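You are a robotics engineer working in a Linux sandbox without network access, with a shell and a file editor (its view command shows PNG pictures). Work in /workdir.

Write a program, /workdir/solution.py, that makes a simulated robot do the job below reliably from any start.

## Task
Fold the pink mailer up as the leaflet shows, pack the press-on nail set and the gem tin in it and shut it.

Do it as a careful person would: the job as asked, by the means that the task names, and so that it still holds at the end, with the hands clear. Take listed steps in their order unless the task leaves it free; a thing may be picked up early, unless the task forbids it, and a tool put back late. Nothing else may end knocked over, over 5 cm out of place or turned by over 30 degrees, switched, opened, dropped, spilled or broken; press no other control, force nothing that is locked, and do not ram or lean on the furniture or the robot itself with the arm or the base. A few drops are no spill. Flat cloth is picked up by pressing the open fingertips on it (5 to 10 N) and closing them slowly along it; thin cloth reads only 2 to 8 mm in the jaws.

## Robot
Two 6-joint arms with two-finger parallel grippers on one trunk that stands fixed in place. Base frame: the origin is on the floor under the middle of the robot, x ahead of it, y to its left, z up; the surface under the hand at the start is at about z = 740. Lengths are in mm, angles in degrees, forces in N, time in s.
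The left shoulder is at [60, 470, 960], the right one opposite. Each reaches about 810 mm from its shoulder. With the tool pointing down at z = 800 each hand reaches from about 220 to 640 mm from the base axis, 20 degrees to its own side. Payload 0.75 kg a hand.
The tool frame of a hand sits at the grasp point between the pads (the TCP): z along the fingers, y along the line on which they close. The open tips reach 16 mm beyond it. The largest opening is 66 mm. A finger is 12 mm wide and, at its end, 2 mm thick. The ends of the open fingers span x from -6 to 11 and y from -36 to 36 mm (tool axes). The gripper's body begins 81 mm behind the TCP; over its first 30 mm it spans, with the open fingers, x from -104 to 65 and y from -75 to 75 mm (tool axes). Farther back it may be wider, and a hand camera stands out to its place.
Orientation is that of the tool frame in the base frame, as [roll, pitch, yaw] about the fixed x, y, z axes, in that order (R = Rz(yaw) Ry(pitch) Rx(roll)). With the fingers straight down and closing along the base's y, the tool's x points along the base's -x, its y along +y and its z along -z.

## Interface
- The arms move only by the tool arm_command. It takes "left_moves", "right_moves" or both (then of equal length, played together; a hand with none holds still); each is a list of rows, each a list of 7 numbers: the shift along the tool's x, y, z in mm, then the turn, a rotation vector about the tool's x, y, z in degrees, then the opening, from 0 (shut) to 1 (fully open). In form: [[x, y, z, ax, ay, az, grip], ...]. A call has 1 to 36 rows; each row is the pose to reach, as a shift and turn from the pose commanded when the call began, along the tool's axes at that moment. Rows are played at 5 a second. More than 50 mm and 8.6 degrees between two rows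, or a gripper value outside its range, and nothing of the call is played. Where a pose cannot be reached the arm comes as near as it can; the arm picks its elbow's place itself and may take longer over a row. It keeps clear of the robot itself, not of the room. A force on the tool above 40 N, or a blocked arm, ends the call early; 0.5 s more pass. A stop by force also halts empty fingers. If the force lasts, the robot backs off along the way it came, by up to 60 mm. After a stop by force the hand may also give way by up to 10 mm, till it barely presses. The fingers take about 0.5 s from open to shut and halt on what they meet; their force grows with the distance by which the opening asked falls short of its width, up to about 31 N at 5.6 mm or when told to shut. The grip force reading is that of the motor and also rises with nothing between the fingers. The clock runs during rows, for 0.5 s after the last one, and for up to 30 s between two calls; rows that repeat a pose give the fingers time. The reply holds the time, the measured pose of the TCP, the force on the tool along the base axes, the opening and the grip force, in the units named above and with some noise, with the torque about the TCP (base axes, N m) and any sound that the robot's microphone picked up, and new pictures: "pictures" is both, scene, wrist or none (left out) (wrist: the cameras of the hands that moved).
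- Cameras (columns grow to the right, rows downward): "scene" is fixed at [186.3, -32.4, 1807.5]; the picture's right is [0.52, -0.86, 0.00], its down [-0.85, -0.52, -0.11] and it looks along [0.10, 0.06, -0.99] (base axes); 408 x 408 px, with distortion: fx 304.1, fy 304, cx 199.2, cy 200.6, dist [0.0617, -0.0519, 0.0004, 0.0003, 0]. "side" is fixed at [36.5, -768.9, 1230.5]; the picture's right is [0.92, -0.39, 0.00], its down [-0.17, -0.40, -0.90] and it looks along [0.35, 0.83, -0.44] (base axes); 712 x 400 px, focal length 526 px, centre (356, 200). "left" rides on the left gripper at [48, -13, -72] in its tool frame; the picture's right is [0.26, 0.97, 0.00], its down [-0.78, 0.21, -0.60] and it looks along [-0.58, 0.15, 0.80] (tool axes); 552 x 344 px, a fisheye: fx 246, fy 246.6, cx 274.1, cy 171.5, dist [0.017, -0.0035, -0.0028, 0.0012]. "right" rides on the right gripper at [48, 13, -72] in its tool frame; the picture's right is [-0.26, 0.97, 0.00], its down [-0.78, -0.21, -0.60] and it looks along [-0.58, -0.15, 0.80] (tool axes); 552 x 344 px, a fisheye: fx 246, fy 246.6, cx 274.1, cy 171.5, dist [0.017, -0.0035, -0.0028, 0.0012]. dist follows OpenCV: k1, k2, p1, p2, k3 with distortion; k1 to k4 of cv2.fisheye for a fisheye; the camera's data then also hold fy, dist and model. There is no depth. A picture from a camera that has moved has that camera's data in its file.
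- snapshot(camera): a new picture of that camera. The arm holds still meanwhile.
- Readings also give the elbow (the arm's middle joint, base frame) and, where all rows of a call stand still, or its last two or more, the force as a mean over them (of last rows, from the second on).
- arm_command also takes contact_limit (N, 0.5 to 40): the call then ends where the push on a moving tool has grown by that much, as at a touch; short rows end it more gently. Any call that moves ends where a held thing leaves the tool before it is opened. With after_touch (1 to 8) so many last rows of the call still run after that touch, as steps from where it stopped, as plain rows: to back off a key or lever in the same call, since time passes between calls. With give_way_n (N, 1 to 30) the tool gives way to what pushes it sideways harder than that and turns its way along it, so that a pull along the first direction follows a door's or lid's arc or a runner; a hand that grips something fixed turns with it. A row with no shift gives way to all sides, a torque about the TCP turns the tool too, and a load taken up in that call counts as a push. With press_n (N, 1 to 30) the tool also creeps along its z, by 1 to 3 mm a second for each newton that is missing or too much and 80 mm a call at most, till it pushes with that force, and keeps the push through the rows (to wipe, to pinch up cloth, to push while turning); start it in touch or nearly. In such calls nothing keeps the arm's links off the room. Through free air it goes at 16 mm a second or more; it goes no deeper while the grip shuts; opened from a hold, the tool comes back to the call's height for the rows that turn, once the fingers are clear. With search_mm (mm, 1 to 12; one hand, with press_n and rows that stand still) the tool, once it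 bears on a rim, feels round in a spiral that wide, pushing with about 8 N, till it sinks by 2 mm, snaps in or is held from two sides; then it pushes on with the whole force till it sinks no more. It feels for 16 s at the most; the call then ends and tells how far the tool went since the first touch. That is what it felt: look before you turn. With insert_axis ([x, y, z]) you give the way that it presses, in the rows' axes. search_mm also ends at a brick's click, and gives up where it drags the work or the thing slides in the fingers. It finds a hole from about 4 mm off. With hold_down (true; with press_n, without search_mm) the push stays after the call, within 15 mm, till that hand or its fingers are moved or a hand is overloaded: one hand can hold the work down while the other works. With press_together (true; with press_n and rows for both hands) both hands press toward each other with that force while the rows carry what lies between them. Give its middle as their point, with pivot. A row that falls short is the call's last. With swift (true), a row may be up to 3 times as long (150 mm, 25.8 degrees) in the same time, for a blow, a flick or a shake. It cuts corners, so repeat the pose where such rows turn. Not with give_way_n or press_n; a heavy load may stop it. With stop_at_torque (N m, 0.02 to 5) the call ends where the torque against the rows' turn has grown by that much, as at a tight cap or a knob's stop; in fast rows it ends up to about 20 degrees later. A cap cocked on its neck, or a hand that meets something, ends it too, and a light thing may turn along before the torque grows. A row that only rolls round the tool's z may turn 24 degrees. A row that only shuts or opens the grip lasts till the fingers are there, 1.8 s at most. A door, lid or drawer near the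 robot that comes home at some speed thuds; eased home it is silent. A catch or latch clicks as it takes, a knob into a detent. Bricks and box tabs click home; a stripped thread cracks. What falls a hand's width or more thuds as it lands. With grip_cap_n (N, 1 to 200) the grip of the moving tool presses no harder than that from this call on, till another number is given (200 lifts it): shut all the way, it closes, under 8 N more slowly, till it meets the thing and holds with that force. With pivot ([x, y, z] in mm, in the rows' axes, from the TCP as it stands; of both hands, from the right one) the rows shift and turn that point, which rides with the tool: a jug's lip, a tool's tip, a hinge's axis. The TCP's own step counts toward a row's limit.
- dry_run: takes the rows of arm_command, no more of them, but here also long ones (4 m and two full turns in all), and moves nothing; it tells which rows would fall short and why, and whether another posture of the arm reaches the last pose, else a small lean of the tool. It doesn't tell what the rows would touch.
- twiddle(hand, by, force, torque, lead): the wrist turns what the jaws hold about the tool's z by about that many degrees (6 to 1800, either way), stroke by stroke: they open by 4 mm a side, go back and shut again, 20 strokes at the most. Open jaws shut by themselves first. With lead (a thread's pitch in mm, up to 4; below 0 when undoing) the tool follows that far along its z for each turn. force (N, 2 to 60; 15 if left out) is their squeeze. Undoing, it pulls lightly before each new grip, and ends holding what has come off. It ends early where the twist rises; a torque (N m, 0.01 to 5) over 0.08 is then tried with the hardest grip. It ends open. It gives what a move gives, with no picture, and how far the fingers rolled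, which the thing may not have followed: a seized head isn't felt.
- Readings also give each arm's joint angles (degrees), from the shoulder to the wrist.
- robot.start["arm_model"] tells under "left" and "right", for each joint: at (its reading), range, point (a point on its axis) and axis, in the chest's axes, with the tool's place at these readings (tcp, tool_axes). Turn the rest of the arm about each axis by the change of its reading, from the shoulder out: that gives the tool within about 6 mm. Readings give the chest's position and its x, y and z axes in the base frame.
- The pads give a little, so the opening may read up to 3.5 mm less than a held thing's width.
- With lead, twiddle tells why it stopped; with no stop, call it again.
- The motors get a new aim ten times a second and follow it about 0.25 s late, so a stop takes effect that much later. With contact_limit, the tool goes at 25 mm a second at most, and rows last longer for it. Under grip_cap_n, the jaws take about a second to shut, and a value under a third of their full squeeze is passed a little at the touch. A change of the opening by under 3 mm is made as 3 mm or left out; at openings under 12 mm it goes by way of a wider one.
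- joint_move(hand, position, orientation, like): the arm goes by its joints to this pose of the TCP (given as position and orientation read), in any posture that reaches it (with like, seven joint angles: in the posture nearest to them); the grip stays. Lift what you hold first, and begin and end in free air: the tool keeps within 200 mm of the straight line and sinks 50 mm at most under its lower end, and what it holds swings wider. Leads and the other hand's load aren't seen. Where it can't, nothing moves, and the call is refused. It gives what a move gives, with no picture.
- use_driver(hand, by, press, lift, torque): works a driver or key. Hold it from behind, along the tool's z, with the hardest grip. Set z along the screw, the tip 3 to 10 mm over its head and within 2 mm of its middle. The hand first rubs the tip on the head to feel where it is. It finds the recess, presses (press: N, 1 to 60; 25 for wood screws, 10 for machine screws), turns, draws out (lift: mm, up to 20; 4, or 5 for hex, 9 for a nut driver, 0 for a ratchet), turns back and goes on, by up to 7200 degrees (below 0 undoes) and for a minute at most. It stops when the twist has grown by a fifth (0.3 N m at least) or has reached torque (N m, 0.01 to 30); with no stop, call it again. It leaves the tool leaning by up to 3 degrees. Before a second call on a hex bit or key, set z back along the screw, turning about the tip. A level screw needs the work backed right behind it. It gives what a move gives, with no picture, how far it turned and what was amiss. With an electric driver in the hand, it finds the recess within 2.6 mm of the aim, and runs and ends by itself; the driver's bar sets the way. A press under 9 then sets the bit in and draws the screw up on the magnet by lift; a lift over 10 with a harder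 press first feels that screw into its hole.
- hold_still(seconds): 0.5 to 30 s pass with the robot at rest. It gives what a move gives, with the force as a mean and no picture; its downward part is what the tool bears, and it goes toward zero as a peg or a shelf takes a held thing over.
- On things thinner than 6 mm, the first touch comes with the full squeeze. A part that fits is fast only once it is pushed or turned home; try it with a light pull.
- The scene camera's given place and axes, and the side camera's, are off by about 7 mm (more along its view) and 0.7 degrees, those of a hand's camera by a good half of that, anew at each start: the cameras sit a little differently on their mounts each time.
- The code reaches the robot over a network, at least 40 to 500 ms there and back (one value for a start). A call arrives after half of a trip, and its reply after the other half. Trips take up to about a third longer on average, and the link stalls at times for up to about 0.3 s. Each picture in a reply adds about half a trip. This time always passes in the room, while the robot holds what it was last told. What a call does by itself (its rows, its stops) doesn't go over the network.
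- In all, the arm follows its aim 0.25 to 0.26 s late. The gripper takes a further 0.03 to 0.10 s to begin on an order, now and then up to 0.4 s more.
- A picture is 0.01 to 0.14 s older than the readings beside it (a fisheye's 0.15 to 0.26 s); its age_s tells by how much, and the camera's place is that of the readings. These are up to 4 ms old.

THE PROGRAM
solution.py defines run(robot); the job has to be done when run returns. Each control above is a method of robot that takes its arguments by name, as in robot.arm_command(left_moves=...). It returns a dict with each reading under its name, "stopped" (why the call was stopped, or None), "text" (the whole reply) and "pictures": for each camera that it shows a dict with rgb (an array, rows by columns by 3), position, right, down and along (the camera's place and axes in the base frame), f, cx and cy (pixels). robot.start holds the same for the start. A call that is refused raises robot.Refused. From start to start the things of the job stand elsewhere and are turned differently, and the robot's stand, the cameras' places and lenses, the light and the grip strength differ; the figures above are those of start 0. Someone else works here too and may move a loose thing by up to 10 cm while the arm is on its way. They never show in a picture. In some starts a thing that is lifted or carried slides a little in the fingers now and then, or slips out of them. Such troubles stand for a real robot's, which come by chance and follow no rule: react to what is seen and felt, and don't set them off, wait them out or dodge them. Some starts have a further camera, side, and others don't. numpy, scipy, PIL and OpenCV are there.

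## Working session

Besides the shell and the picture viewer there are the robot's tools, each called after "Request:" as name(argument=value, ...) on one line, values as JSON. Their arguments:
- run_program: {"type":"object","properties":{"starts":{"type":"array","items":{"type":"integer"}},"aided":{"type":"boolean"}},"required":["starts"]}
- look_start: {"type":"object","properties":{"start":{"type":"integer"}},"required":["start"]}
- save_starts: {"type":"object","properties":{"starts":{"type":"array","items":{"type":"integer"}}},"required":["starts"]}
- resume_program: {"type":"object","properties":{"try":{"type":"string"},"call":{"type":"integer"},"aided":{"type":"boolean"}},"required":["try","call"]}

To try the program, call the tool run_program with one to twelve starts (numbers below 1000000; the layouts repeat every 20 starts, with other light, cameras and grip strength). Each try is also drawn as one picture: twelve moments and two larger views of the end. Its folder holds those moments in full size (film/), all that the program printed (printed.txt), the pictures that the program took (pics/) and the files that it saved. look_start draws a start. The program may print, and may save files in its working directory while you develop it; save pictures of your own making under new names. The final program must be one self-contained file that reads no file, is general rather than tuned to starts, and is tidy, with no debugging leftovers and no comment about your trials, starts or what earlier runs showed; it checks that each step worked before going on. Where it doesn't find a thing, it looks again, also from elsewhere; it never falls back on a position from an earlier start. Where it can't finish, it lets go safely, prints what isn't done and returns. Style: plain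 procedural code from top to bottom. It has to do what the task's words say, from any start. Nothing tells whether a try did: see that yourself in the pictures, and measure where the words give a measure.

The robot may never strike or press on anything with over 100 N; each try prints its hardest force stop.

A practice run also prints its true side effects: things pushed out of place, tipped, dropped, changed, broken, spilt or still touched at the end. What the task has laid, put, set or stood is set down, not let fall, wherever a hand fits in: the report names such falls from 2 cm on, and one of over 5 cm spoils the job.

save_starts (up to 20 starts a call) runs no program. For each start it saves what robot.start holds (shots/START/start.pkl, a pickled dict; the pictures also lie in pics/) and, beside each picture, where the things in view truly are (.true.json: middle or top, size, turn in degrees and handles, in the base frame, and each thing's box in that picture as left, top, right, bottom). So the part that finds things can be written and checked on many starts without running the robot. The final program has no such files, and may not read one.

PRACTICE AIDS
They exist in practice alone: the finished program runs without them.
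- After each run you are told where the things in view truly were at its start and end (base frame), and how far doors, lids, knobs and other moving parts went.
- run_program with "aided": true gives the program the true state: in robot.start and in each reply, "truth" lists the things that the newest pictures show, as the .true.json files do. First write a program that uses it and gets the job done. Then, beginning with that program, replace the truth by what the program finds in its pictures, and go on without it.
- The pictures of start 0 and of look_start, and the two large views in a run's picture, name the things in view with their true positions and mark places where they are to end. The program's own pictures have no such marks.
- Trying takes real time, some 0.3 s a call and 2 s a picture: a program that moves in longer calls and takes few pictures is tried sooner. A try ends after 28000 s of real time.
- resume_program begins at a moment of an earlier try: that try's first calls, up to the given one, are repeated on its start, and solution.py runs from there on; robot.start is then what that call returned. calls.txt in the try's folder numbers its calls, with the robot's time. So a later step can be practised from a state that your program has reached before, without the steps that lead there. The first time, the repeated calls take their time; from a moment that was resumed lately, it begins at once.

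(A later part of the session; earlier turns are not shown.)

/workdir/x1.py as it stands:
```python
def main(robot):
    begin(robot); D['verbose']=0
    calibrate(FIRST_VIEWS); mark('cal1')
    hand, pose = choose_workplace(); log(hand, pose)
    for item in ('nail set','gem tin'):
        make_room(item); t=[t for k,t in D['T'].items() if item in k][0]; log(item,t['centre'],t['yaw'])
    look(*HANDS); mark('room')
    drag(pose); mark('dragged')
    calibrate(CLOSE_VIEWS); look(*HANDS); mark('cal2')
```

```bash
cd /workdir && wc -l src/*.py dev.py x1.py && cat src/a_core.py src/b_see.py
```

```text
  209 src/a_core.py
  213 src/b_see.py
  159 src/c_move.py
   98 src/d_prep.py
  127 src/e_items.py
  377 src/f_fold.py
   12 src/g_run.py
   58 dev.py
    9 x1.py
 1262 total
"""Folds the pink mailer as its leaflet shows, packs the nail set and the gem tin in it and shuts it.

Lengths are in mm, angles in degrees and forces in N. The mailer's frame has its origin under the middle of its
floor, x toward the lid, y to the left and z up. One hand holds the card down while the other folds; as the card
springs back, each crease is bent well past its final angle.
"""
import itertools

import cv2
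import numpy as np
from scipy.linalg import block_diag
from scipy.ndimage import map_coordinates
from scipy.spatial.transform import Rotation

TABLE = 740
HANDS = ('left', 'right')
OTHER = {'left': 'right', 'right': 'left'}
SIDE = {'left': 1, 'right': -1}
TRIES = 4
S = {}


class Stopped(Exception):
    """A move was cut short."""


class Unfinished(Exception):
    """A part of the job can't be done."""


# ---------------------------------------------------------------- geometry

def V(*values):
    return np.array(values, float)


def cs(angle):
    return np.cos(np.radians(angle)), np.sin(np.radians(angle))


def Rx(angle):
    c, s = cs(angle)
    return np.array([[1, 0, 0], [0, c, -s], [0, s, c]])


def Ry(angle):
    c, s = cs(angle)
    return np.array([[c, 0, s], [0, 1, 0], [-s, 0, c]])


def Rz(angle):
    c, s = cs(angle)
    return np.array([[c, -s, 0], [s, c, 0], [0, 0, 1]])


def turn(vector):
    return cv2.Rodrigues(np.radians(V(*vector)))[0]


def turn_between(R0, R1):
    return Rotation.from_matrix(R0.T @ R1).as_rotvec(degrees=True)


def ramp(x, *knots):
    """The broken line through the (x, value) knots, at x."""
    return np.interp(x, *zip(*knots))


def sweep(first, last, step):
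    return np.linspace(first, last, int(abs(last - first) / step) + 2)


# ---------------------------------------------------------------- the arms

TIPS = V(4, 0, 18)                                  # the point between the fingertips, in the tool's frame
STIFFNESS = V(85, 265, 227, 78, 60, 15)             # N m per radian at each joint
FRICTION = V(0.3, 0.6, 0.45, 0.25, 0.25, 0.3)       # how far each joint trails its command
SAG = V(0, -0.25, 0.15, 0, 0, 0)
MIDDLE = V(380, 0, TABLE)


def shoulder(hand):
    return V(60, 470 * SIDE[hand], 960.2)


def chain(hand, q):
    """The tool's place and turn, and a point on each joint's axis and those axes."""
    s, base = -SIDE[hand], shoulder(hand)
    waist = Rz(s * q[0])
    upper = waist @ Ry(q[1])
    lower = upper @ Ry(q[2])
    rolled = lower @ Rz(s * q[3])
    R = rolled @ Ry(q[4]) @ Rz(s * q[5])
    elbow = base + upper @ V(59.55, 0, 300)
    wrist = elbow + lower[:, 2] * 300
    axes = [V(0, 0, s), waist[:, 1], waist[:, 1], s * lower[:, 2], rolled[:, 1], s * R[:, 2]]
    return wrist + R[:, 2] * 199.75, R, np.array([base, base, elbow, wrist, wrist, wrist]), np.array(axes)


def joints(hand, p, R):
    s, w = -SIDE[hand], p - R[:, 2] * 199.75 - shoulder(hand)
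    upper, crank = np.hypot(59.55, 300), np.arctan2(59.55, 300)
    bend = np.arccos(np.clip((w @ w - upper ** 2 - 300 ** 2) / (600 * upper), -1, 1))
    rise = np.arctan2(np.hypot(w[0], w[1]), w[2]) - np.arctan2(300 * np.sin(bend), upper + 300 * np.cos(bend))
    waist = np.arctan2(w[1], w[0])
    M = (Rz(np.degrees(waist)) @ Ry(np.degrees(rise + bend))).T @ R
    return np.degrees([s * waist, rise - crank, bend + crank, s * np.arctan2(M[1, 2], M[0, 2]),
                       np.arccos(np.clip(M[2, 2], -1, 1)), s * np.arctan2(M[2, 1], -M[2, 0])])


def errors(fit, camera):
    """A camera's turn and shift on its mount, then its arm's turn and shift as a whole and the joints' offsets."""
    return V(*[fit[camera, i] for i in range(18)])


def true_pose(hand, q, fit):
    e = errors(fit, hand)
    p, R = chain(hand, q + e[12:])[:2]
    B = turn(e[6:9])
    return B @ (p - MIDDLE) + MIDDLE + e[9:12], B @ R


def joints_for(hand, aim):
    """The joint readings at which the fingertips are truly where the aim says."""
    e = errors(S['fit'], hand)
    B = turn(e[6:9])
    return joints(hand, B.T @ (aim['p'] - aim['R'] @ TIPS - MIDDLE - e[9:12]) + MIDDLE, B.T @ aim['R']) - e[12:]


def read_pose(hand):
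    reply = S['reply']
    return V(*reply[hand + '_position']), Rotation.from_euler('xyz', reply[hand + '_orientation'], True).as_matrix()


# ---------------------------------------------------------------- the mailer

def mirrored(points):
    return [(x, -y) for x, y in points[::-1]]


def blank_panels():
    """For each panel of the flat blank: its parent, a point on its crease, the crease's axis and its outline."""
    across = {'floor': (None, 0, 0, [(-51.5, 88.3), (51.5, 88.3)]),
              'front': ('floor', -51.5, 1, [(-102, 3), (-111, 13), (-111, 84), (-51.5, 84)]),
              'back': ('floor', 51.5, -1, [(51.5, 84), (110.7, 84)]),
              'lid': ('back', 110.7, -1, [(110.7, 77), (210, 77)]),
              'tuck': ('lid', 210, -1, [(210, 72.5), (243, 72.5), (254, 69), (260.5, 60), (263, 50)])}
    ear = [(55, 85), (107.5, 85), (107.5, 108), (93, 133), (55, 133)]
    along = {'front ear': ('front', 85, [(-x, y) for x, y in ear[::-1]]),
             'back ear': ('back', 85, ear),
             'outer wall': ('floor', 88.3, [(-52.5, 88.3), (52.5, 88.3), (52.5, 147.2), (-52.5, 147.2)]),
             'wall top': ('outer wall', 147.2, [(-50, 147.2), (50, 147.2), (50, 154.1), (-50, 154.1)]),
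             'inner wall': ('wall top', 154.1, [(-48.5, 154.1), (48.5, 154.1), (45.5, 212), (-45.5, 212)]),
             'wing': ('lid', 77, [(112, 77), (202, 77), (201, 82), (184.5, 127.5), (160, 127.5), (151, 125.3),
                                  (133, 112.5), (123.5, 103), (113, 82)])}
    panels = {name: (parent, V(x, 0, 1.5), V(0, way, 0), (half + mirrored(half))[::-1])
              for name, (parent, x, way, half) in across.items()}
    for hand, (name, (parent, y, outline)) in itertools.product(HANDS, along.items()):
        s = SIDE[hand]
        panels[f'{hand} {name}'] = (parent if parent in across else f'{hand} {parent}', V(0, s * y, 1.5), V(s, 0, 0),
                                    outline if s > 0 else mirrored(outline))
    return panels


def blank_edges():
    """Points along the panels' outlines: where they lie, the way out of the panel, and the panel's number."""
    rows = []
    for number, (_, _, _, outline) in enumerate(PANELS.values()):
        for a, b in zip(np.array(outline), np.roll(outline, -1, 0)):
            length = np.linalg.norm(b - a)
            for u in np.linspace(0, 1, int(length / 6) + 1, endpoint=False):
                rows.append([*(a + (b - a) * u), 1.5, (b - a)[1] / length, (a - b)[0] / length, 0, number, u > 0])
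    rows = np.array(rows)
    return rows[:, :3], rows[:, 3:6], rows[:, 6].astype(int), rows[:, 7] > 0


PANELS = blank_panels()
EDGE, EDGE_OUT, EDGE_PANEL, EDGE_STRAIGHT = blank_edges()
UPRIGHT = {'front': 90, 'back': 90}


def frames(folds):
    """The turn and shift that take each panel from the flat blank to its place at these fold angles."""
    found = {}
    for name, (parent, crease, axis, _) in PANELS.items():
        R0, t0 = found.get(parent, (np.eye(3), np.zeros(3)))
        R = turn(axis * folds.get(name, 0))
        found[name] = R0 @ R, R0 @ (crease - R @ crease) + t0
    return found


def on(name, folds, point):
    """Where a point of the flat blank comes to lie with its panel, and the panel's inward normal."""
    R, t = frames(folds)[name]
    return R @ V(*point) + t, R[:, 2]


def placing(fit):
    return Rz(fit['yaw']), V(fit['x'], fit['y'], TABLE)


def outline(fit):
    """The edge points in the base frame, with the way out of their panel and its normal."""
    MR, Mt = placing(fit)
    R, t = (np.array(part) for part in zip(*frames(fit).values()))
    R, t = (MR @ R)[EDGE_PANEL], (t @ MR.T + Mt)[EDGE_PANEL]
    return np.einsum('nij,nj->ni', R, EDGE) + t, np.einsum('nij,nj->ni', R, EDGE_OUT), R[:, :, 2]


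# ---------------------------------------------------------------- seeing

PLAY = {'scene': V(0.03, 0.03, 0.03, 0.3, 0.3, 0.3), 'left': V(0.2, 0.2, 0.2, 0.7, 0.7, 0.7),
        'right': V(0.2, 0.2, 0.2, 0.7, 0.7, 0.7)}


def given_pose(picture):
    axes = np.c_[picture['right'], picture['down'], picture['along']]
    return Rotation.from_matrix(axes).as_matrix(), V(*picture['position'])


def camera_pose(view, fit, nudge=np.zeros(6)):
    camera = view['camera']
    R, t = view['given']
    if camera in HANDS:
        p, tool = true_pose(camera, view['joints'], fit)
        R, t = tool @ S['mount'][camera][0], p + tool @ S['mount'][camera][1]
    e = errors(fit, camera)[:6] + nudge
    return R @ turn(e[:3]), t + R @ e[3:]


def project(view, pose, points):
    x, y, z = ((points - pose[1]) @ pose[0]).T
    if view.get('model') == 'fisheye':
        r = np.hypot(x, y) + 1e-9
        angle = np.minimum(np.arctan2(r, z), 1.7)
        scale = angle * np.polyval([*view['dist'][::-1], 1], angle ** 2) / r
        u, v = x * scale, y * scale
    else:
        k1, k2, p1, p2, k3 = view.get('dist', np.zeros(5))
        x, y = x / z, y / z
        r2 = x * x + y * y
        scale = np.polyval([k3, k2, k1, 1], np.minimum(r2, 1.5))
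        u, v = x * scale + 2 * p1 * x * y + p2 * (r2 + 2 * x * x), y * scale + p1 * (r2 + 2 * y * y) + 2 * p2 * x * y
    return np.c_[view['f'] * u + view['cx'], view.get('fy', view['f']) * v + view['cy']]


def from_above(view, image, middle, half, pitch, z=TABLE):
    """The image laid on the level plane at z, rows along x and columns along y, and the places of its cells."""
    steps = np.arange(-(half // pitch), half // pitch + 1) * pitch
    places = np.stack(np.meshgrid(middle[0] + steps, middle[1] + steps, [z], indexing='ij'), -1)[:, :, 0]
    pixels = project(view, camera_pose(view, S['fit']), places.reshape(-1, 3)).reshape(len(steps), -1, 2)
    return cv2.remap(image.astype(np.float32), pixels.astype(np.float32), None, cv2.INTER_LINEAR), places[..., :2]


def make_view(camera, picture):
    """A picture with its colours told relative to the table's. Pink runs from -1 (table) to 1; 0 is neither."""
    view = dict(picture, camera=camera, given=given_pose(picture))
    if camera in HANDS:
        R = view['given'][0] @ S['mount'][camera][0].T
        view['joints'] = joints(camera, view['given'][1] - R @ S['mount'][camera][1], R)
    r, g, b = cv2.split(cv2.GaussianBlur(picture['rgb'].astype(np.float32), (0, 0), 0.6) + 4)
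    colour = np.dstack([np.log(r / g), np.log(b / g), np.maximum(r, g)])
    top = from_above(view, colour, (440, 0), 420, 10)[0][20:-20].reshape(-1, 3)
    top = top[top[:, 2] > 0.5 * np.percentile(top[:, 2], 95)]
    wood = np.median(top[top[:, 1] <= np.percentile(top[:, 1], 10) + 0.08], 0)
    red, blue, light = colour[..., 0] - wood[0], colour[..., 1] - wood[1], colour[..., 2] / wood[2]
    grey = red - 0.29 * blue < -0.11
    pink = np.clip((blue + 0.7 * red) / 0.23 - 1, -1, 1) * (~grey & (light > 0.3))
    return dict(view, pink=pink, white=grey & (light > 0.6), red=red, blue=blue, light=light)


def take(camera):
    return make_view(camera, S['robot'].snapshot(camera=camera)['pictures'][camera])


def cover(view, pixels):
    """The part of the picture that the mailer covers, given its edge points' pixels."""
    mask = np.zeros(view['pink'].shape, np.uint8)
    corners = np.round(pixels * 16).astype(np.int32)
    for number in range(len(PANELS)):
        cv2.fillPoly(mask, [corners[EDGE_PANEL == number]], 1, shift=4)
    return mask


def covered(view, fit):
    return cover(view, project(view, camera_pose(view, fit), outline(fit)[0]))


def pink_edges(view, fit, nudge, reach):
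    """The edge points on the mailer's silhouette where pink ends within reach: that pixel and the way out there."""
    pose = camera_pose(view, fit, nudge)
    points, out, normal = outline(fit)
    pixels = project(view, pose, points)
    way = (project(view, pose, points + np.cross(normal, out)) - pixels)[:, ::-1] * (1, -1)
    way /= np.linalg.norm(way, axis=1, keepdims=True) + 1e-9
    way *= np.sign(np.sum(way * (project(view, pose, points + out) - pixels), 1, keepdims=True))

    def along(image, offsets):
        places = pixels[:, None] + way[:, None] * offsets[:, None]
        return map_coordinates(image, [places[..., 1], places[..., 0]], order=1)

    mask = along(cover(view, pixels).astype(np.float32), V(-2.5, 2.5, 5))
    rim = EDGE_STRAIGHT & (mask[:, 0] > 0.5) & (mask[:, 1:].max(1) < 0.5)
    offsets = np.arange(-reach, reach + 0.1, 0.5)
    profile = along(view['pink'], np.arange(-reach - 3, reach + 3.1, 0.5))
    drop = np.lib.stride_tricks.sliding_window_view(profile, 13, 1) @ np.sign(6 - np.arange(13)) / 6
    best = (drop - 0.4 * abs(offsets) / reach).argmax(1)
    peak = drop[np.arange(len(drop)), best]
    weight = np.clip(drop - 0.75 * peak[:, None], 0, None) * (abs(offsets - offsets[best, None]) < 3) + 1e-12
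    found = np.flatnonzero(rim & (peak > 1.15))
    shift = weight @ offsets / weight.sum(1)

    # where the card's cut edge is turned away from the camera, the nearer face bounds the pink
    sight = pose[1] - points
    face = 1.5 * normal * (np.sign(np.sum(sight * normal, 1)) * (np.sum(sight * out, 1) < 0))[:, None]
    shift -= np.sum(way * (project(view, pose, points + face) - pixels), 1)
    return found, (pixels + way * shift[:, None])[found], way[found]


def refine(views, names, spread, reaches):
    """Changes the named values, whose covariance is spread, till the mailer's silhouette lies on the pink edges.

    Gives the new fit, its covariance and the share of the edges found that it explains."""
    n = len(names)
    prior = block_diag(np.linalg.inv(spread), *[np.diag(PLAY[view['camera']] ** -2) for view in views])
    change = np.zeros(len(prior))

    def changed(d):
        return {**S['fit'], **{name: S['fit'][name] + d[i] for i, name in enumerate(names)}}, d[n:].reshape(-1, 6)

    def misfit(d):
        fit, nudges = changed(d)
        points = outline(fit)[0]
        return np.concatenate([np.sum((project(view, camera_pose(view, fit, nudge), points[found]) - pixels) * way, 1)
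                               for view, nudge, (found, pixels, way) in zip(views, nudges, edges)])

    for reach in reaches:
        fit, nudges = changed(change)
        edges = [pink_edges(view, fit, nudge, reach) for view, nudge in zip(views, nudges)]
        miss = misfit(change)
        slope = np.array([misfit(change + d) - miss for d in 0.01 * np.eye(len(change))]).T / 0.01
        left = miss
        for _ in range(5):
            weight = 0.25 / (max(0.8, reach / 5) ** 2 + left ** 2)
            knowledge = slope.T @ (slope * weight[:, None]) + prior
            step = -np.linalg.solve(knowledge, slope.T @ (weight * miss) + prior @ change)
            left = miss + slope @ step
        change += step
    return changed(change)[0], np.linalg.inv(knowledge)[:n, :n], np.sum(abs(left) < 1.5)


def doubt(views, fit):
    """How much of what the mailer should cover is seen to be bare table."""
    seen = np.concatenate([view['pink'][covered(view, fit) > 0] for view in views])
    return (np.sum(seen < -0.3) + 1) / (np.sum(abs(seen) > 0.3) + 1)


def search(view):
    """Finds the mailer, folded as it is, anywhere on the table."""
    seen, places = from_above(view, view['pink'], MIDDLE, 560, 4)
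    options = []
    for yaw in range(-180, 180, 4):
        guess = dict(S['fit'], yaw=yaw)
        shape = from_above(view, covered(view, guess), (guess['x'], guess['y']), 280, 4)[0]
        _, score, _, (column, row) = cv2.minMaxLoc(cv2.matchTemplate(seen, shape, cv2.TM_CCORR))
        options.append((score, *places[row + len(shape) // 2, column + len(shape) // 2], yaw))
    S['fit'].update(zip(('x', 'y', 'yaw'), max(options)[1:]))


def scan(views, name, expected):
    """Sets a fold to the angle at which the mailer covers the most pink, leaning to the expected one."""
    def merit(angle):
        fit = {**S['fit'], name: angle}
        return sum(view['pink'][covered(view, fit) > 0].sum() for view in views) - abs(angle - expected)

    S['fit'][name] = max([expected, *range(-60 if 'ear' in name else 0, 125, 4)], key=merit)


def measure(views, expected):
    """Updates the mailer's place and folds; expected holds the folds that were worked on."""
    S['fit'].update(expected)
    S['bent'] += [name for name in expected if name not in S['bent']]
    names = ['x', 'y', 'yaw', *S['bent']]
    spread = np.diag(V(8, 8, 3, *[8 if name in expected else 3 for name in S['bent']]) ** 2)
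    before = dict(S['fit'])
    for _ in range(2):
        S['fit'] = refine(views, names[:3], spread[:3, :3], (12, 6))[0]
        for name in [*expected] * min(2, len(expected)):
            scan(views, name, expected[name])
        S['fit'] = refine(views, names, spread, (8, 4, 3, 3))[0]
        if doubt(views, S['fit']) < 0.08:
            return True
        S['fit'] = dict(before)
        search(views[0])
    S['fit'] = before
    return False


def find_item(view, item, near, within, top=TABLE + 17):
    """The middle of an item's top and the heading of its long side, or None."""
    pitch = 2 if view['camera'] == 'scene' else 1
    teal = view['blue'] > 0.12 - 0.1 * view['red'] * (item == 'nail set')
    mark = (view['red'] < -0.5) & (view['light'] > 0.08) & (teal == (item == 'gem tin'))
    layers, places = from_above(view, np.dstack([mark, view['white']]), near, within, pitch, top)
    mark = cv2.morphologyEx((layers[..., 0] > 0.5).astype(np.uint8), cv2.MORPH_OPEN, np.ones((4 // pitch,) * 2))
    count, labels = cv2.connectedComponents(cv2.dilate(mark, np.ones((16 // pitch,) * 2)))
    for label in sorted(range(1, count), key=lambda k: mark[labels == k].sum(), reverse=True):
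        cells = places[(labels == label) & (mark > 0)]
        values, vectors = np.linalg.eigh(np.cov(cells.T) if len(cells) > 2 else np.eye(2))
        across, along = vectors.T
        ends = np.percentile(cells @ vectors, (1, 99), axis=0)
        width, length = ends[1] - ends[0]
        middle = vectors @ ends.mean(0)
        if item == 'gem tin' and 26 < width and length < 48:
            return middle, 0
        if item == 'nail set' and 14 < width < 36 and 56 < length < 84:
            offset = (places - middle) @ across
            beside = layers[..., 1] * (abs((places - middle) @ along) < 40) * (abs(offset) < 36)
            return middle + 6 * across * np.sign(np.sum(beside * offset)), np.degrees(np.arctan2(along[1], along[0]))
    return None
```

```bash
cd /workdir && cat src/c_move.py src/d_prep.py src/e_items.py
```

```text
# ---------------------------------------------------------------- moving

def lean(hand, tilt, spin, heading=90):
    """The tool's turn with the fingers leaning inward from the hand's side. At spin 0 the camera is nearest to
    the robot, at 90 it is on the outside."""
    c, s = cs(-SIDE[hand] * heading)
    return turn(tilt * V(s, -c, 0)) @ Rz(-SIDE[hand] * spin) @ Ry(180)


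def aim_at(p, R, gap=0, force=(0, 0, 0)):
    """An aim in the base frame: the point between the fingertips, the tool's turn, the opening and the push."""
    return {'p': V(*p), 'R': R, 'gap': gap, 'force': V(*force), 'finger': 0, 'rows': 0, 'stuck': False}


def at(p, R, gap=0, force=(0, 0, 0), finger=(0, 0, 0)):
    """An aim in the mailer's frame. With finger, p is the tip of the finger that lies that way."""
    MR, Mt = placing(S['fit'])
    which = np.sign(R[:, 1] @ finger)
    return dict(aim_at(MR @ (V(*p) - R[:, 1] * which * gap / 2) + Mt, MR @ R, gap, MR @ V(*force)), finger=which)


def shifted(aim, x=0, y=0, z=0):
    return aim_at(aim['p'] + Rz(S['fit']['yaw']) @ V(x, y, z), aim['R'], aim['gap'])


def backed(aim, distance):
    return aim_at(aim['p'] - aim['R'][:, 2] * distance, aim['R'], aim['gap'])


def slowly(aim, rows):
    return dict(aim, rows=rows)


def tip_height(hand):
    p, R = true_pose(hand, joints(hand, *read_pose(hand)), S['fit'])
    return (p + R @ (TIPS + V(0, S['aim'][hand]['finger'] * S['reply'][hand + '_opening'] / 2, 0)))[2] - TABLE


def adopt(hand):
    """Takes the hand's measured pose as its aim."""
    S['told'][hand] = read_pose(hand)
    S['joints'][hand] = joints(hand, *read_pose(hand))
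    p, R = true_pose(hand, S['joints'][hand], S['fit'])
    S['aim'][hand] = aim_at(p + R @ TIPS, R, S['aim'][hand]['gap'])


def split(hand, aims, step, swing):
    """The way through the aims, one aim a row."""
    a, way = S['aim'][hand], []
    for b in aims:
        rotation = turn_between(a['R'], b['R'])
        needs = np.linalg.norm([(b['p'] - a['p']) / step, rotation / swing, (b['force'] - a['force']) / 3], axis=1)
        for u in np.linspace(0, 1, (b['rows'] or int(needs.max()) + 1) + 1)[1:]:
            way.append(dict(b, R=a['R'] @ turn(rotation * u),
                            **{key: a[key] + (b[key] - a[key]) * u for key in ('p', 'gap', 'force')}))
        a = b
    return way


def command(hand, aim):
    """The pose to command, beyond the aim by the joints' friction and by what they yield to the push."""
    q = joints_for(hand, aim)
    if not aim['stuck']:
        S['drag'][hand] = np.clip(S['drag'][hand] + (q - S['joints'][hand]) / 0.4, -1, 1)
    S['joints'][hand], S['aim'][hand] = q, aim
    p, R, points, axes = chain(hand, q)
    touch = p + R @ (TIPS + V(0, aim['finger'] * aim['gap'] / 2, 0))
    torque = np.sum(axes * np.cross((touch - points) / 1000, aim['force']), 1)
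    return (*chain(hand, q + S['drag'][hand] * FRICTION + SAG + np.degrees(torque / STIFFNESS))[:2], aim['gap'])


def bridge(a, b):
    """Rows from the poses a to the poses b, each within the limits of a row."""
    rotation = {hand: turn_between(a[hand][1], b[hand][1]) for hand in HANDS}
    count = max(max(np.linalg.norm(b[hand][0] - a[hand][0]) / 49, np.linalg.norm(rotation[hand]) / 8.4)
                for hand in HANDS)
    return [{hand: (a[hand][0] + (b[hand][0] - a[hand][0]) * u, a[hand][1] @ turn(rotation[hand] * u), b[hand][2])
             for hand in HANDS} for u in np.linspace(0, 1, int(count) + 2)[1:]]


def go(plans, step=30, swing=7, carrying=False, **options):
    """Takes each hand in plans through its list of aims; the other keeps its place and its push."""
    ways = {hand: split(hand, plans.get(hand, [slowly(S['aim'][hand], 1)]), step, swing) for hand in HANDS}
    path = [{hand: command(hand, way[min(i, len(way) - 1)]) for hand, way in ways.items()}
            for i in range(max(map(len, ways.values())))]
    while path:
        rows, sources = [], []
        for i, poses in enumerate(path):
            rows += bridge(rows[-1] if rows else S['told'], poses)
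            sources += [i] * (len(rows) - len(sources))
        moves = {}
        for hand in HANDS:
            (p0, R0), part = S['told'][hand], [row[hand] for row in rows[:36]]
            if hand in plans or np.linalg.norm(part[-1][0] - p0) > 0.2:
                moves[hand + '_moves'] = [[*map(float, [*R0.T @ (p - p0), *turn_between(R0, R), np.clip(gap / 66, 0, 1)])]
                                          for p, R, gap in part]
                S['told'][hand] = part[-1][:2]
        reply = S['reply'] = S['robot'].arm_command(pictures='none', **moves, **options)
        S['clicks'] += reply['text'].count('heard: click')
        if not reply['stopped']:
            path = path[sources[36]:] if len(rows) > 36 else []
        elif 'left the tool' in reply['stopped'] and not carrying:
            # card that slides out of a pinch counts as a lost load
            S['told'] = {hand: read_pose(hand) for hand in HANDS}
            path = path[sources[int(reply['stopped'].split('row ')[1].split()[0]) - 1]:]
        else:
            for hand in HANDS:
                adopt(hand)
            raise Stopped(reply['stopped'])


def move(hand, aims, step=30, **options):
    go({hand: aims}, step, **options)


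def against(hand, aims, step, share):
    """Moves one hand while the holding hand bears a share of its sideways push."""
    holding = S['aim'][OTHER[hand]]
    way = [slowly(aim, 1) for aim in split(hand, aims, step, 6)]
    counter = [dict(holding, force=holding['force'] * V(0, 0, 1) - share * aim['force'] * V(1, 1, 0), rows=1)
               for aim in way]
    go({hand: way, OTHER[hand]: counter})


def route(hand, goal, height):
    """Up to height, across with the joints turning evenly, and down to the goal."""
    a, b = (shifted(aim, z=max(0, TABLE + height - aim['p'][2])) for aim in (S['aim'][hand], goal))
    qa, qb = joints_for(hand, a), joints_for(hand, b)
    way = [a]
    for u in np.linspace(0, 1, int(abs(qb - qa).max() / 7.5) + 2)[1:-1]:
        R = true_pose(hand, qa + (qb - qa) * u, S['fit'])[1]
        way.append(aim_at(a['p'] + (b['p'] - a['p']) * u, R, a['gap'] + (b['gap'] - a['gap']) * u))
    return way + [b, goal]


def travel(hand, goal, height, **options):
    go({hand: route(hand, goal, height)}, 45, 8.2, **options)


def outpost(hand):
    """The place beside the mailer from which a hand looks at it."""
    return at((0, 240 * SIDE[hand], 135), lean(hand, 15, 90), 66)


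def look(*hands, **expected):
    """Measures the mailer with the scene camera and from these hands' outposts."""
    expected = {name.replace('_', ' '): angle for name, angle in expected.items()}
    for extra in (0, 40, -40):
        if hands:
            go({hand: route(hand, shifted(outpost(hand), extra, 0, abs(extra)), 100) for hand in hands}, 45, 8.2)
        if measure([take(camera) for camera in ('scene', *hands)], expected):
            return
    raise Unfinished('the mailer is not to be seen')


def fold(name):
    return S['fit'].get(name, 0)


# ---------------------------------------------------------------- getting ready

WORKPLACE = V(385, 0, 0)
# where a hand looks at the blank from: x, y on its own side, height, tilt and spin
FIRST_VIEWS = [(400, 210, 140, 10, 90), (420, 150, 130, 20, 135), (460, 110, 130, 25, 160), (300, 110, 130, 25, 0),
               (380, 90, 130, 40, -90)]
CLOSE_VIEWS = [(380, 230, 120, 18, 90), (460, 70, 90, 14, 180), (470, 90, 100, 45, 140), (290, 90, 90, 42, 0),
               (320, 130, 90, 10, 45), (400, 70, 120, 62, -90), (370, 40, 100, 8, -90), (480, 80, 90, 50, -165)]


def begin(robot):
    S.update(robot=robot, reply=robot.start, clicks=0, bent=[], mount={}, told={}, joints={},
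             drag={hand: np.zeros(6) for hand in HANDS}, aim={hand: {'gap': 66} for hand in HANDS},
             fit={'x': MIDDLE[0], 'y': 0, 'yaw': 0})
    scene = [0.5] * 3 + [5] * 3
    arm = [0.3] * 3 + [3] * 3 + [0.5] * 3 + [3] * 3 + [1.2] * 3 + [3] * 3
    S['unknown'] = ['x', 'y', 'yaw', *[('scene', i) for i in range(6)], *itertools.product(HANDS, range(18))]
    S['spread'] = np.diag(V(50, 50, 20, *scene, *arm, *arm) ** 2)
    S['fit'].update({key: 0 for key in itertools.product(('scene', *HANDS), range(18))})
    for hand in HANDS:
        (p, R), (axes, place) = read_pose(hand), given_pose(robot.start['pictures'][hand])
        S['mount'][hand] = R.T @ axes, R.T @ (place - p)
        adopt(hand)


def aside(hand):
    return aim_at((400, 400 * SIDE[hand], TABLE + 190), lean(hand, 0, 90), 66)


def stand_aside():
    go({hand: route(hand, aside(hand), 150) for hand in HANDS}, 45, 8.2)


def learn(view):
    """Lets one picture of the flat blank improve the mounting errors of the arms and cameras."""
    fit, spread, explained = refine([view], S['unknown'], S['spread'], (40, 25, 15, 8, 4, 3, 3))
    good = explained > 40 and doubt([view], fit) < 0.05
    if good:
        S['fit'], S['spread'] = fit, spread
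    return good


def calibrate(viewpoints):
    """Finds the flat blank and learns from it where the fingertips and the cameras truly are."""
    S['spread'][:3, :3] += np.diag(V(50, 50, 20) ** 2)
    stand_aside()
    for _ in range(TRIES):
        view = take('scene')
        search(view)
        if learn(view):
            break
    else:
        raise Unfinished('the flat mailer is not to be seen')
    offset = V(*np.clip([S['fit']['x'] - WORKPLACE[0], S['fit']['y']], (-20, -200), (20, 200)), TABLE)
    for hand in HANDS:
        s = SIDE[hand]
        for x, y, z, tilt, spin in viewpoints:
            travel(hand, aim_at(offset * V(1, s * offset[1] > 0, 1) + V(x, s * y, z), lean(hand, tilt, spin), 66), 80)
            learn(take(hand))
        travel(hand, aside(hand), 130)


def choose_workplace():
    """The pose nearest to the workplace at which the flat blank and the hand at its lid clear the leaflet."""
    view = take('scene')
    white, places = from_above(view, view['white'] & (view['light'] > 0.8), (700, 0), 360, 4)
    leaflet = places[cv2.erode((white > 0.5).astype(np.uint8), np.ones((3, 3))) > 0]
    leaflet = leaflet[leaflet[:, 0] > 520]
    options = []
    for x, y, yaw, hand in itertools.product(range(385, 359, -5), range(-45, 46, 15), range(-12, 13, 4), HANDS):
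        ahead, beside = ((leaflet - (x, y)) @ Rz(yaw)[:2, :2]).T
        beside = beside * SIDE[hand]
        room = ahead[(beside > -75) & (beside < 250)].min(initial=320) - 263
        cost = ((385 - x) / 12) ** 2 + (y / 25) ** 2 + (yaw / 7) ** 2 + max(0, 20 - room) ** 2 / 20 - room / 500
        options.append((cost, hand, x, y, yaw))
    _, hand, *pose = min(options)
    return hand, V(*pose)


def drag(pose):
    """Slides the mailer to the pose x, y, yaw with a fingertip on each of its flat side flaps."""
    def tips(x, y, yaw, z, push=0):
        return {hand: aim_at(V(x, y, TABLE + z) + Rz(yaw) @ V(-15, 170 * SIDE[hand], 0), lean(hand, 38, 0), 0,
                             (0, 0, -push)) for hand in HANDS}

    for attempt in range(TRIES + 1):
        now = V(fold('x'), fold('y'), fold('yaw'))
        if np.all(abs(pose - now) < (6, 10, 3) * V(1 + attempt / 2)):
            return
        go({hand: route(hand, aim, 90) for hand, aim in tips(*now, 25).items()}, 45, 8.2)
        stages = [tips(*now, 4), tips(*now, 3, 7), *[tips(*(now + (pose - now) * u), 3, 7) for u in sweep(0, 1, 0.2)],
                  tips(*pose, 4), tips(*pose, 25)]
        go({hand: [stage[hand] for stage in stages] for hand in HANDS}, 10)
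        S['fit'].update(zip(('x', 'y', 'yaw'), pose))
        look(*HANDS)
    raise Unfinished('the mailer cannot be brought within reach')


# ---------------------------------------------------------------- the nail set and the gem tin

WIDTH = {'nail set': 54, 'gem tin': 48}
RADIUS = {'nail set': 52, 'gem tin': 24}
AHEAD = {'nail set': 5, 'gem tin': 1}       # how far beyond an item's middle the fingertips take it


def spot(item):
    """Looks for an item on the table, from the scene camera first and then from the hands."""
    stand_aside()
    found = find_item(take('scene'), item, MIDDLE, 560)
    for y, hand in itertools.product((400, 470, 320, 220), HANDS):
        if found:
            break
        travel(hand, dict(aside(hand), p=V(350, y * SIDE[hand], TABLE + 160)), 150)
        found = find_item(take(hand), item, (350, (y - 100) * SIDE[hand]), 260)
    if not found:
        raise Unfinished(f'the {item} is not to be seen')
    return found


def in_mailer(place):
    return (place - (fold('x'), fold('y'))) @ Rz(fold('yaw'))[:2, :2]


def grip_aim(hand, item, place, heading):
    """The grip across an item that the arm reaches with ease, clear of the robot's stand."""
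    options = []
    for yaw in heading + np.arange(0, 360, 180 if item == 'nail set' else 15):
        aim = aim_at(V(*place, TABLE + 5) + Rz(yaw) @ V(AHEAD[item], 0, 0), Rz(yaw) @ Ry(-15) @ lean(hand, 0, 180), 66)
        q = joints_for(hand, aim)
        housing = (aim['p'] + aim['R'] @ V(-108, 0, -125))[0] - 22
        strain = max(0, 190 - housing) + max(0, abs(q[5]) - 160) + max(0, q[2] - 145) + max(0, 25 - q[4])
        options.append((100 * strain + q[5], aim))
    return min(options, key=lambda option: option[0])[1]


def holds(hand, item):
    return abs(S['reply'][hand + '_opening'] + 1 - WIDTH[item]) < 4


def close_on(hand, aim):
    move(hand, [slowly(dict(aim, gap=0), 1), slowly(dict(aim, gap=0), 5)], grip_cap_n=10)


def pick_up(hand, item, found):
    """Takes an item from the table, looking at it again from right above."""
    for _ in range(2 * TRIES):
        aim = grip_aim(hand, item, *found)
        nearby = np.linalg.norm(aim['p'] - S['aim'][hand]['p']) < 120
        travel(hand, shifted(aim, z=45), 50 if nearby else 130)
        again = find_item(take(hand), item, found[0], 150)
        moved = not again or np.linalg.norm(again[0] - found[0]) > 12 or abs((again[1] - found[1] + 90) % 180 - 90) > 12
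        found = again or spot(item)
        if moved:
            continue
        aim = grip_aim(hand, item, *found)
        move(hand, route(hand, shifted(aim, z=25), 25) + [aim], 12)
        if tip_height(hand) < 12:
            close_on(hand, aim)
            if holds(hand, item):
                return
        move(hand, [slowly(aim, 3), shifted(aim, z=45)], 15, grip_cap_n=200)
    raise Unfinished(f'the {item} cannot be picked up')


def let_go(hand):
    aim = dict(S['aim'][hand], gap=66)
    move(hand, [slowly(aim, 4), shifted(aim, z=60)], 20, grip_cap_n=200)


def make_room(item):
    """Sets an item aside if it lies where the flaps and the hands need the table."""
    for _ in range(TRIES):
        place, heading = spot(item)
        hand = 'left' if place[1] > 0 else 'right'
        if abs(place[1]) - RADIUS[item] > 255:
            return
        pick_up(hand, item, (place, heading))
        aim = S['aim'][hand]
        goal = dict(aim, p=V(np.clip(aim['p'][0], 310, 380), SIDE[hand] * (290 + RADIUS[item]), aim['p'][2]))
        try:
            move(hand, [shifted(aim, z=12), shifted(goal, z=12), goal], 15, carrying=True)
        except Stopped:
            pass
        let_go(hand)
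    raise Unfinished(f'the {item} cannot be moved out of the way')


def in_box(hand, x, y, z, gap=0):
    """The grip on an item over the floor, leaning clear of the lid and the side wall; z is its lowest edge."""
    roll = Rx(10 * SIDE[hand])
    return at(V(x, y, z + 7.7) + roll @ V(0, 0, 5), roll @ Ry(-15) @ lean(hand, 0, 180), gap)


def put_in(hand, item, y):
    """Carries the held item over the side wall and sets it on the floor, the nail set against the back wall."""
    s = SIDE[hand]
    move(hand, [shifted(S['aim'][hand], z=20)], 15, carrying=True)
    travel(hand, in_box(hand, -10, 250 * s, 15), 25, carrying=True)
    look(OTHER[hand])
    move(hand, [in_box(hand, -10, 190 * s, 78), in_box(hand, -5, y, 78), in_box(hand, 6, y, 78)], carrying=True)
    seen = find_item(take(hand), item, S['aim'][hand]['p'], 70, TABLE + tip_height(hand) + 12)
    if not seen or not holds(hand, item):
        raise Stopped('the item slipped')
    x = 6 + np.clip(1 - in_mailer(seen[0])[0], -8, 8)
    snug = x + (7 if item == 'nail set' else 0)
    move(hand, [in_box(hand, x, y, 76), in_box(hand, x, y, 4), in_box(hand, snug, y, 2), in_box(hand, snug, y, -1)], 10,
         carrying=True)
    gap = WIDTH[item] + 7
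    move(hand, [slowly(in_box(hand, snug, y, -1, gap), 4), in_box(hand, snug - 2, y, 15, gap),
                in_box(hand, 4, y, 80, gap), in_box(hand, -5, y, 85, 66)], 15, grip_cap_n=200)


def pack(item):
    found = spot(item)
    hand = 'left' if found[0][1] > 0 else 'right'
    S['bay'] = -S['bay'] if 'bay' in S else SIDE[hand]
    hand = 'left' if S['bay'] > 0 else 'right'
    pick_up(hand, item, found)
    put_in(hand, item, 35 * S['bay'])
    seen = find_item(take(hand), item, (fold('x'), fold('y')), 110, TABLE + 20)
    move(hand, [shifted(S['aim'][hand], -10, 190 * SIDE[hand], 20)])
    look(*HANDS)
    S['packed'] = seen and in_mailer(seen[0])
```

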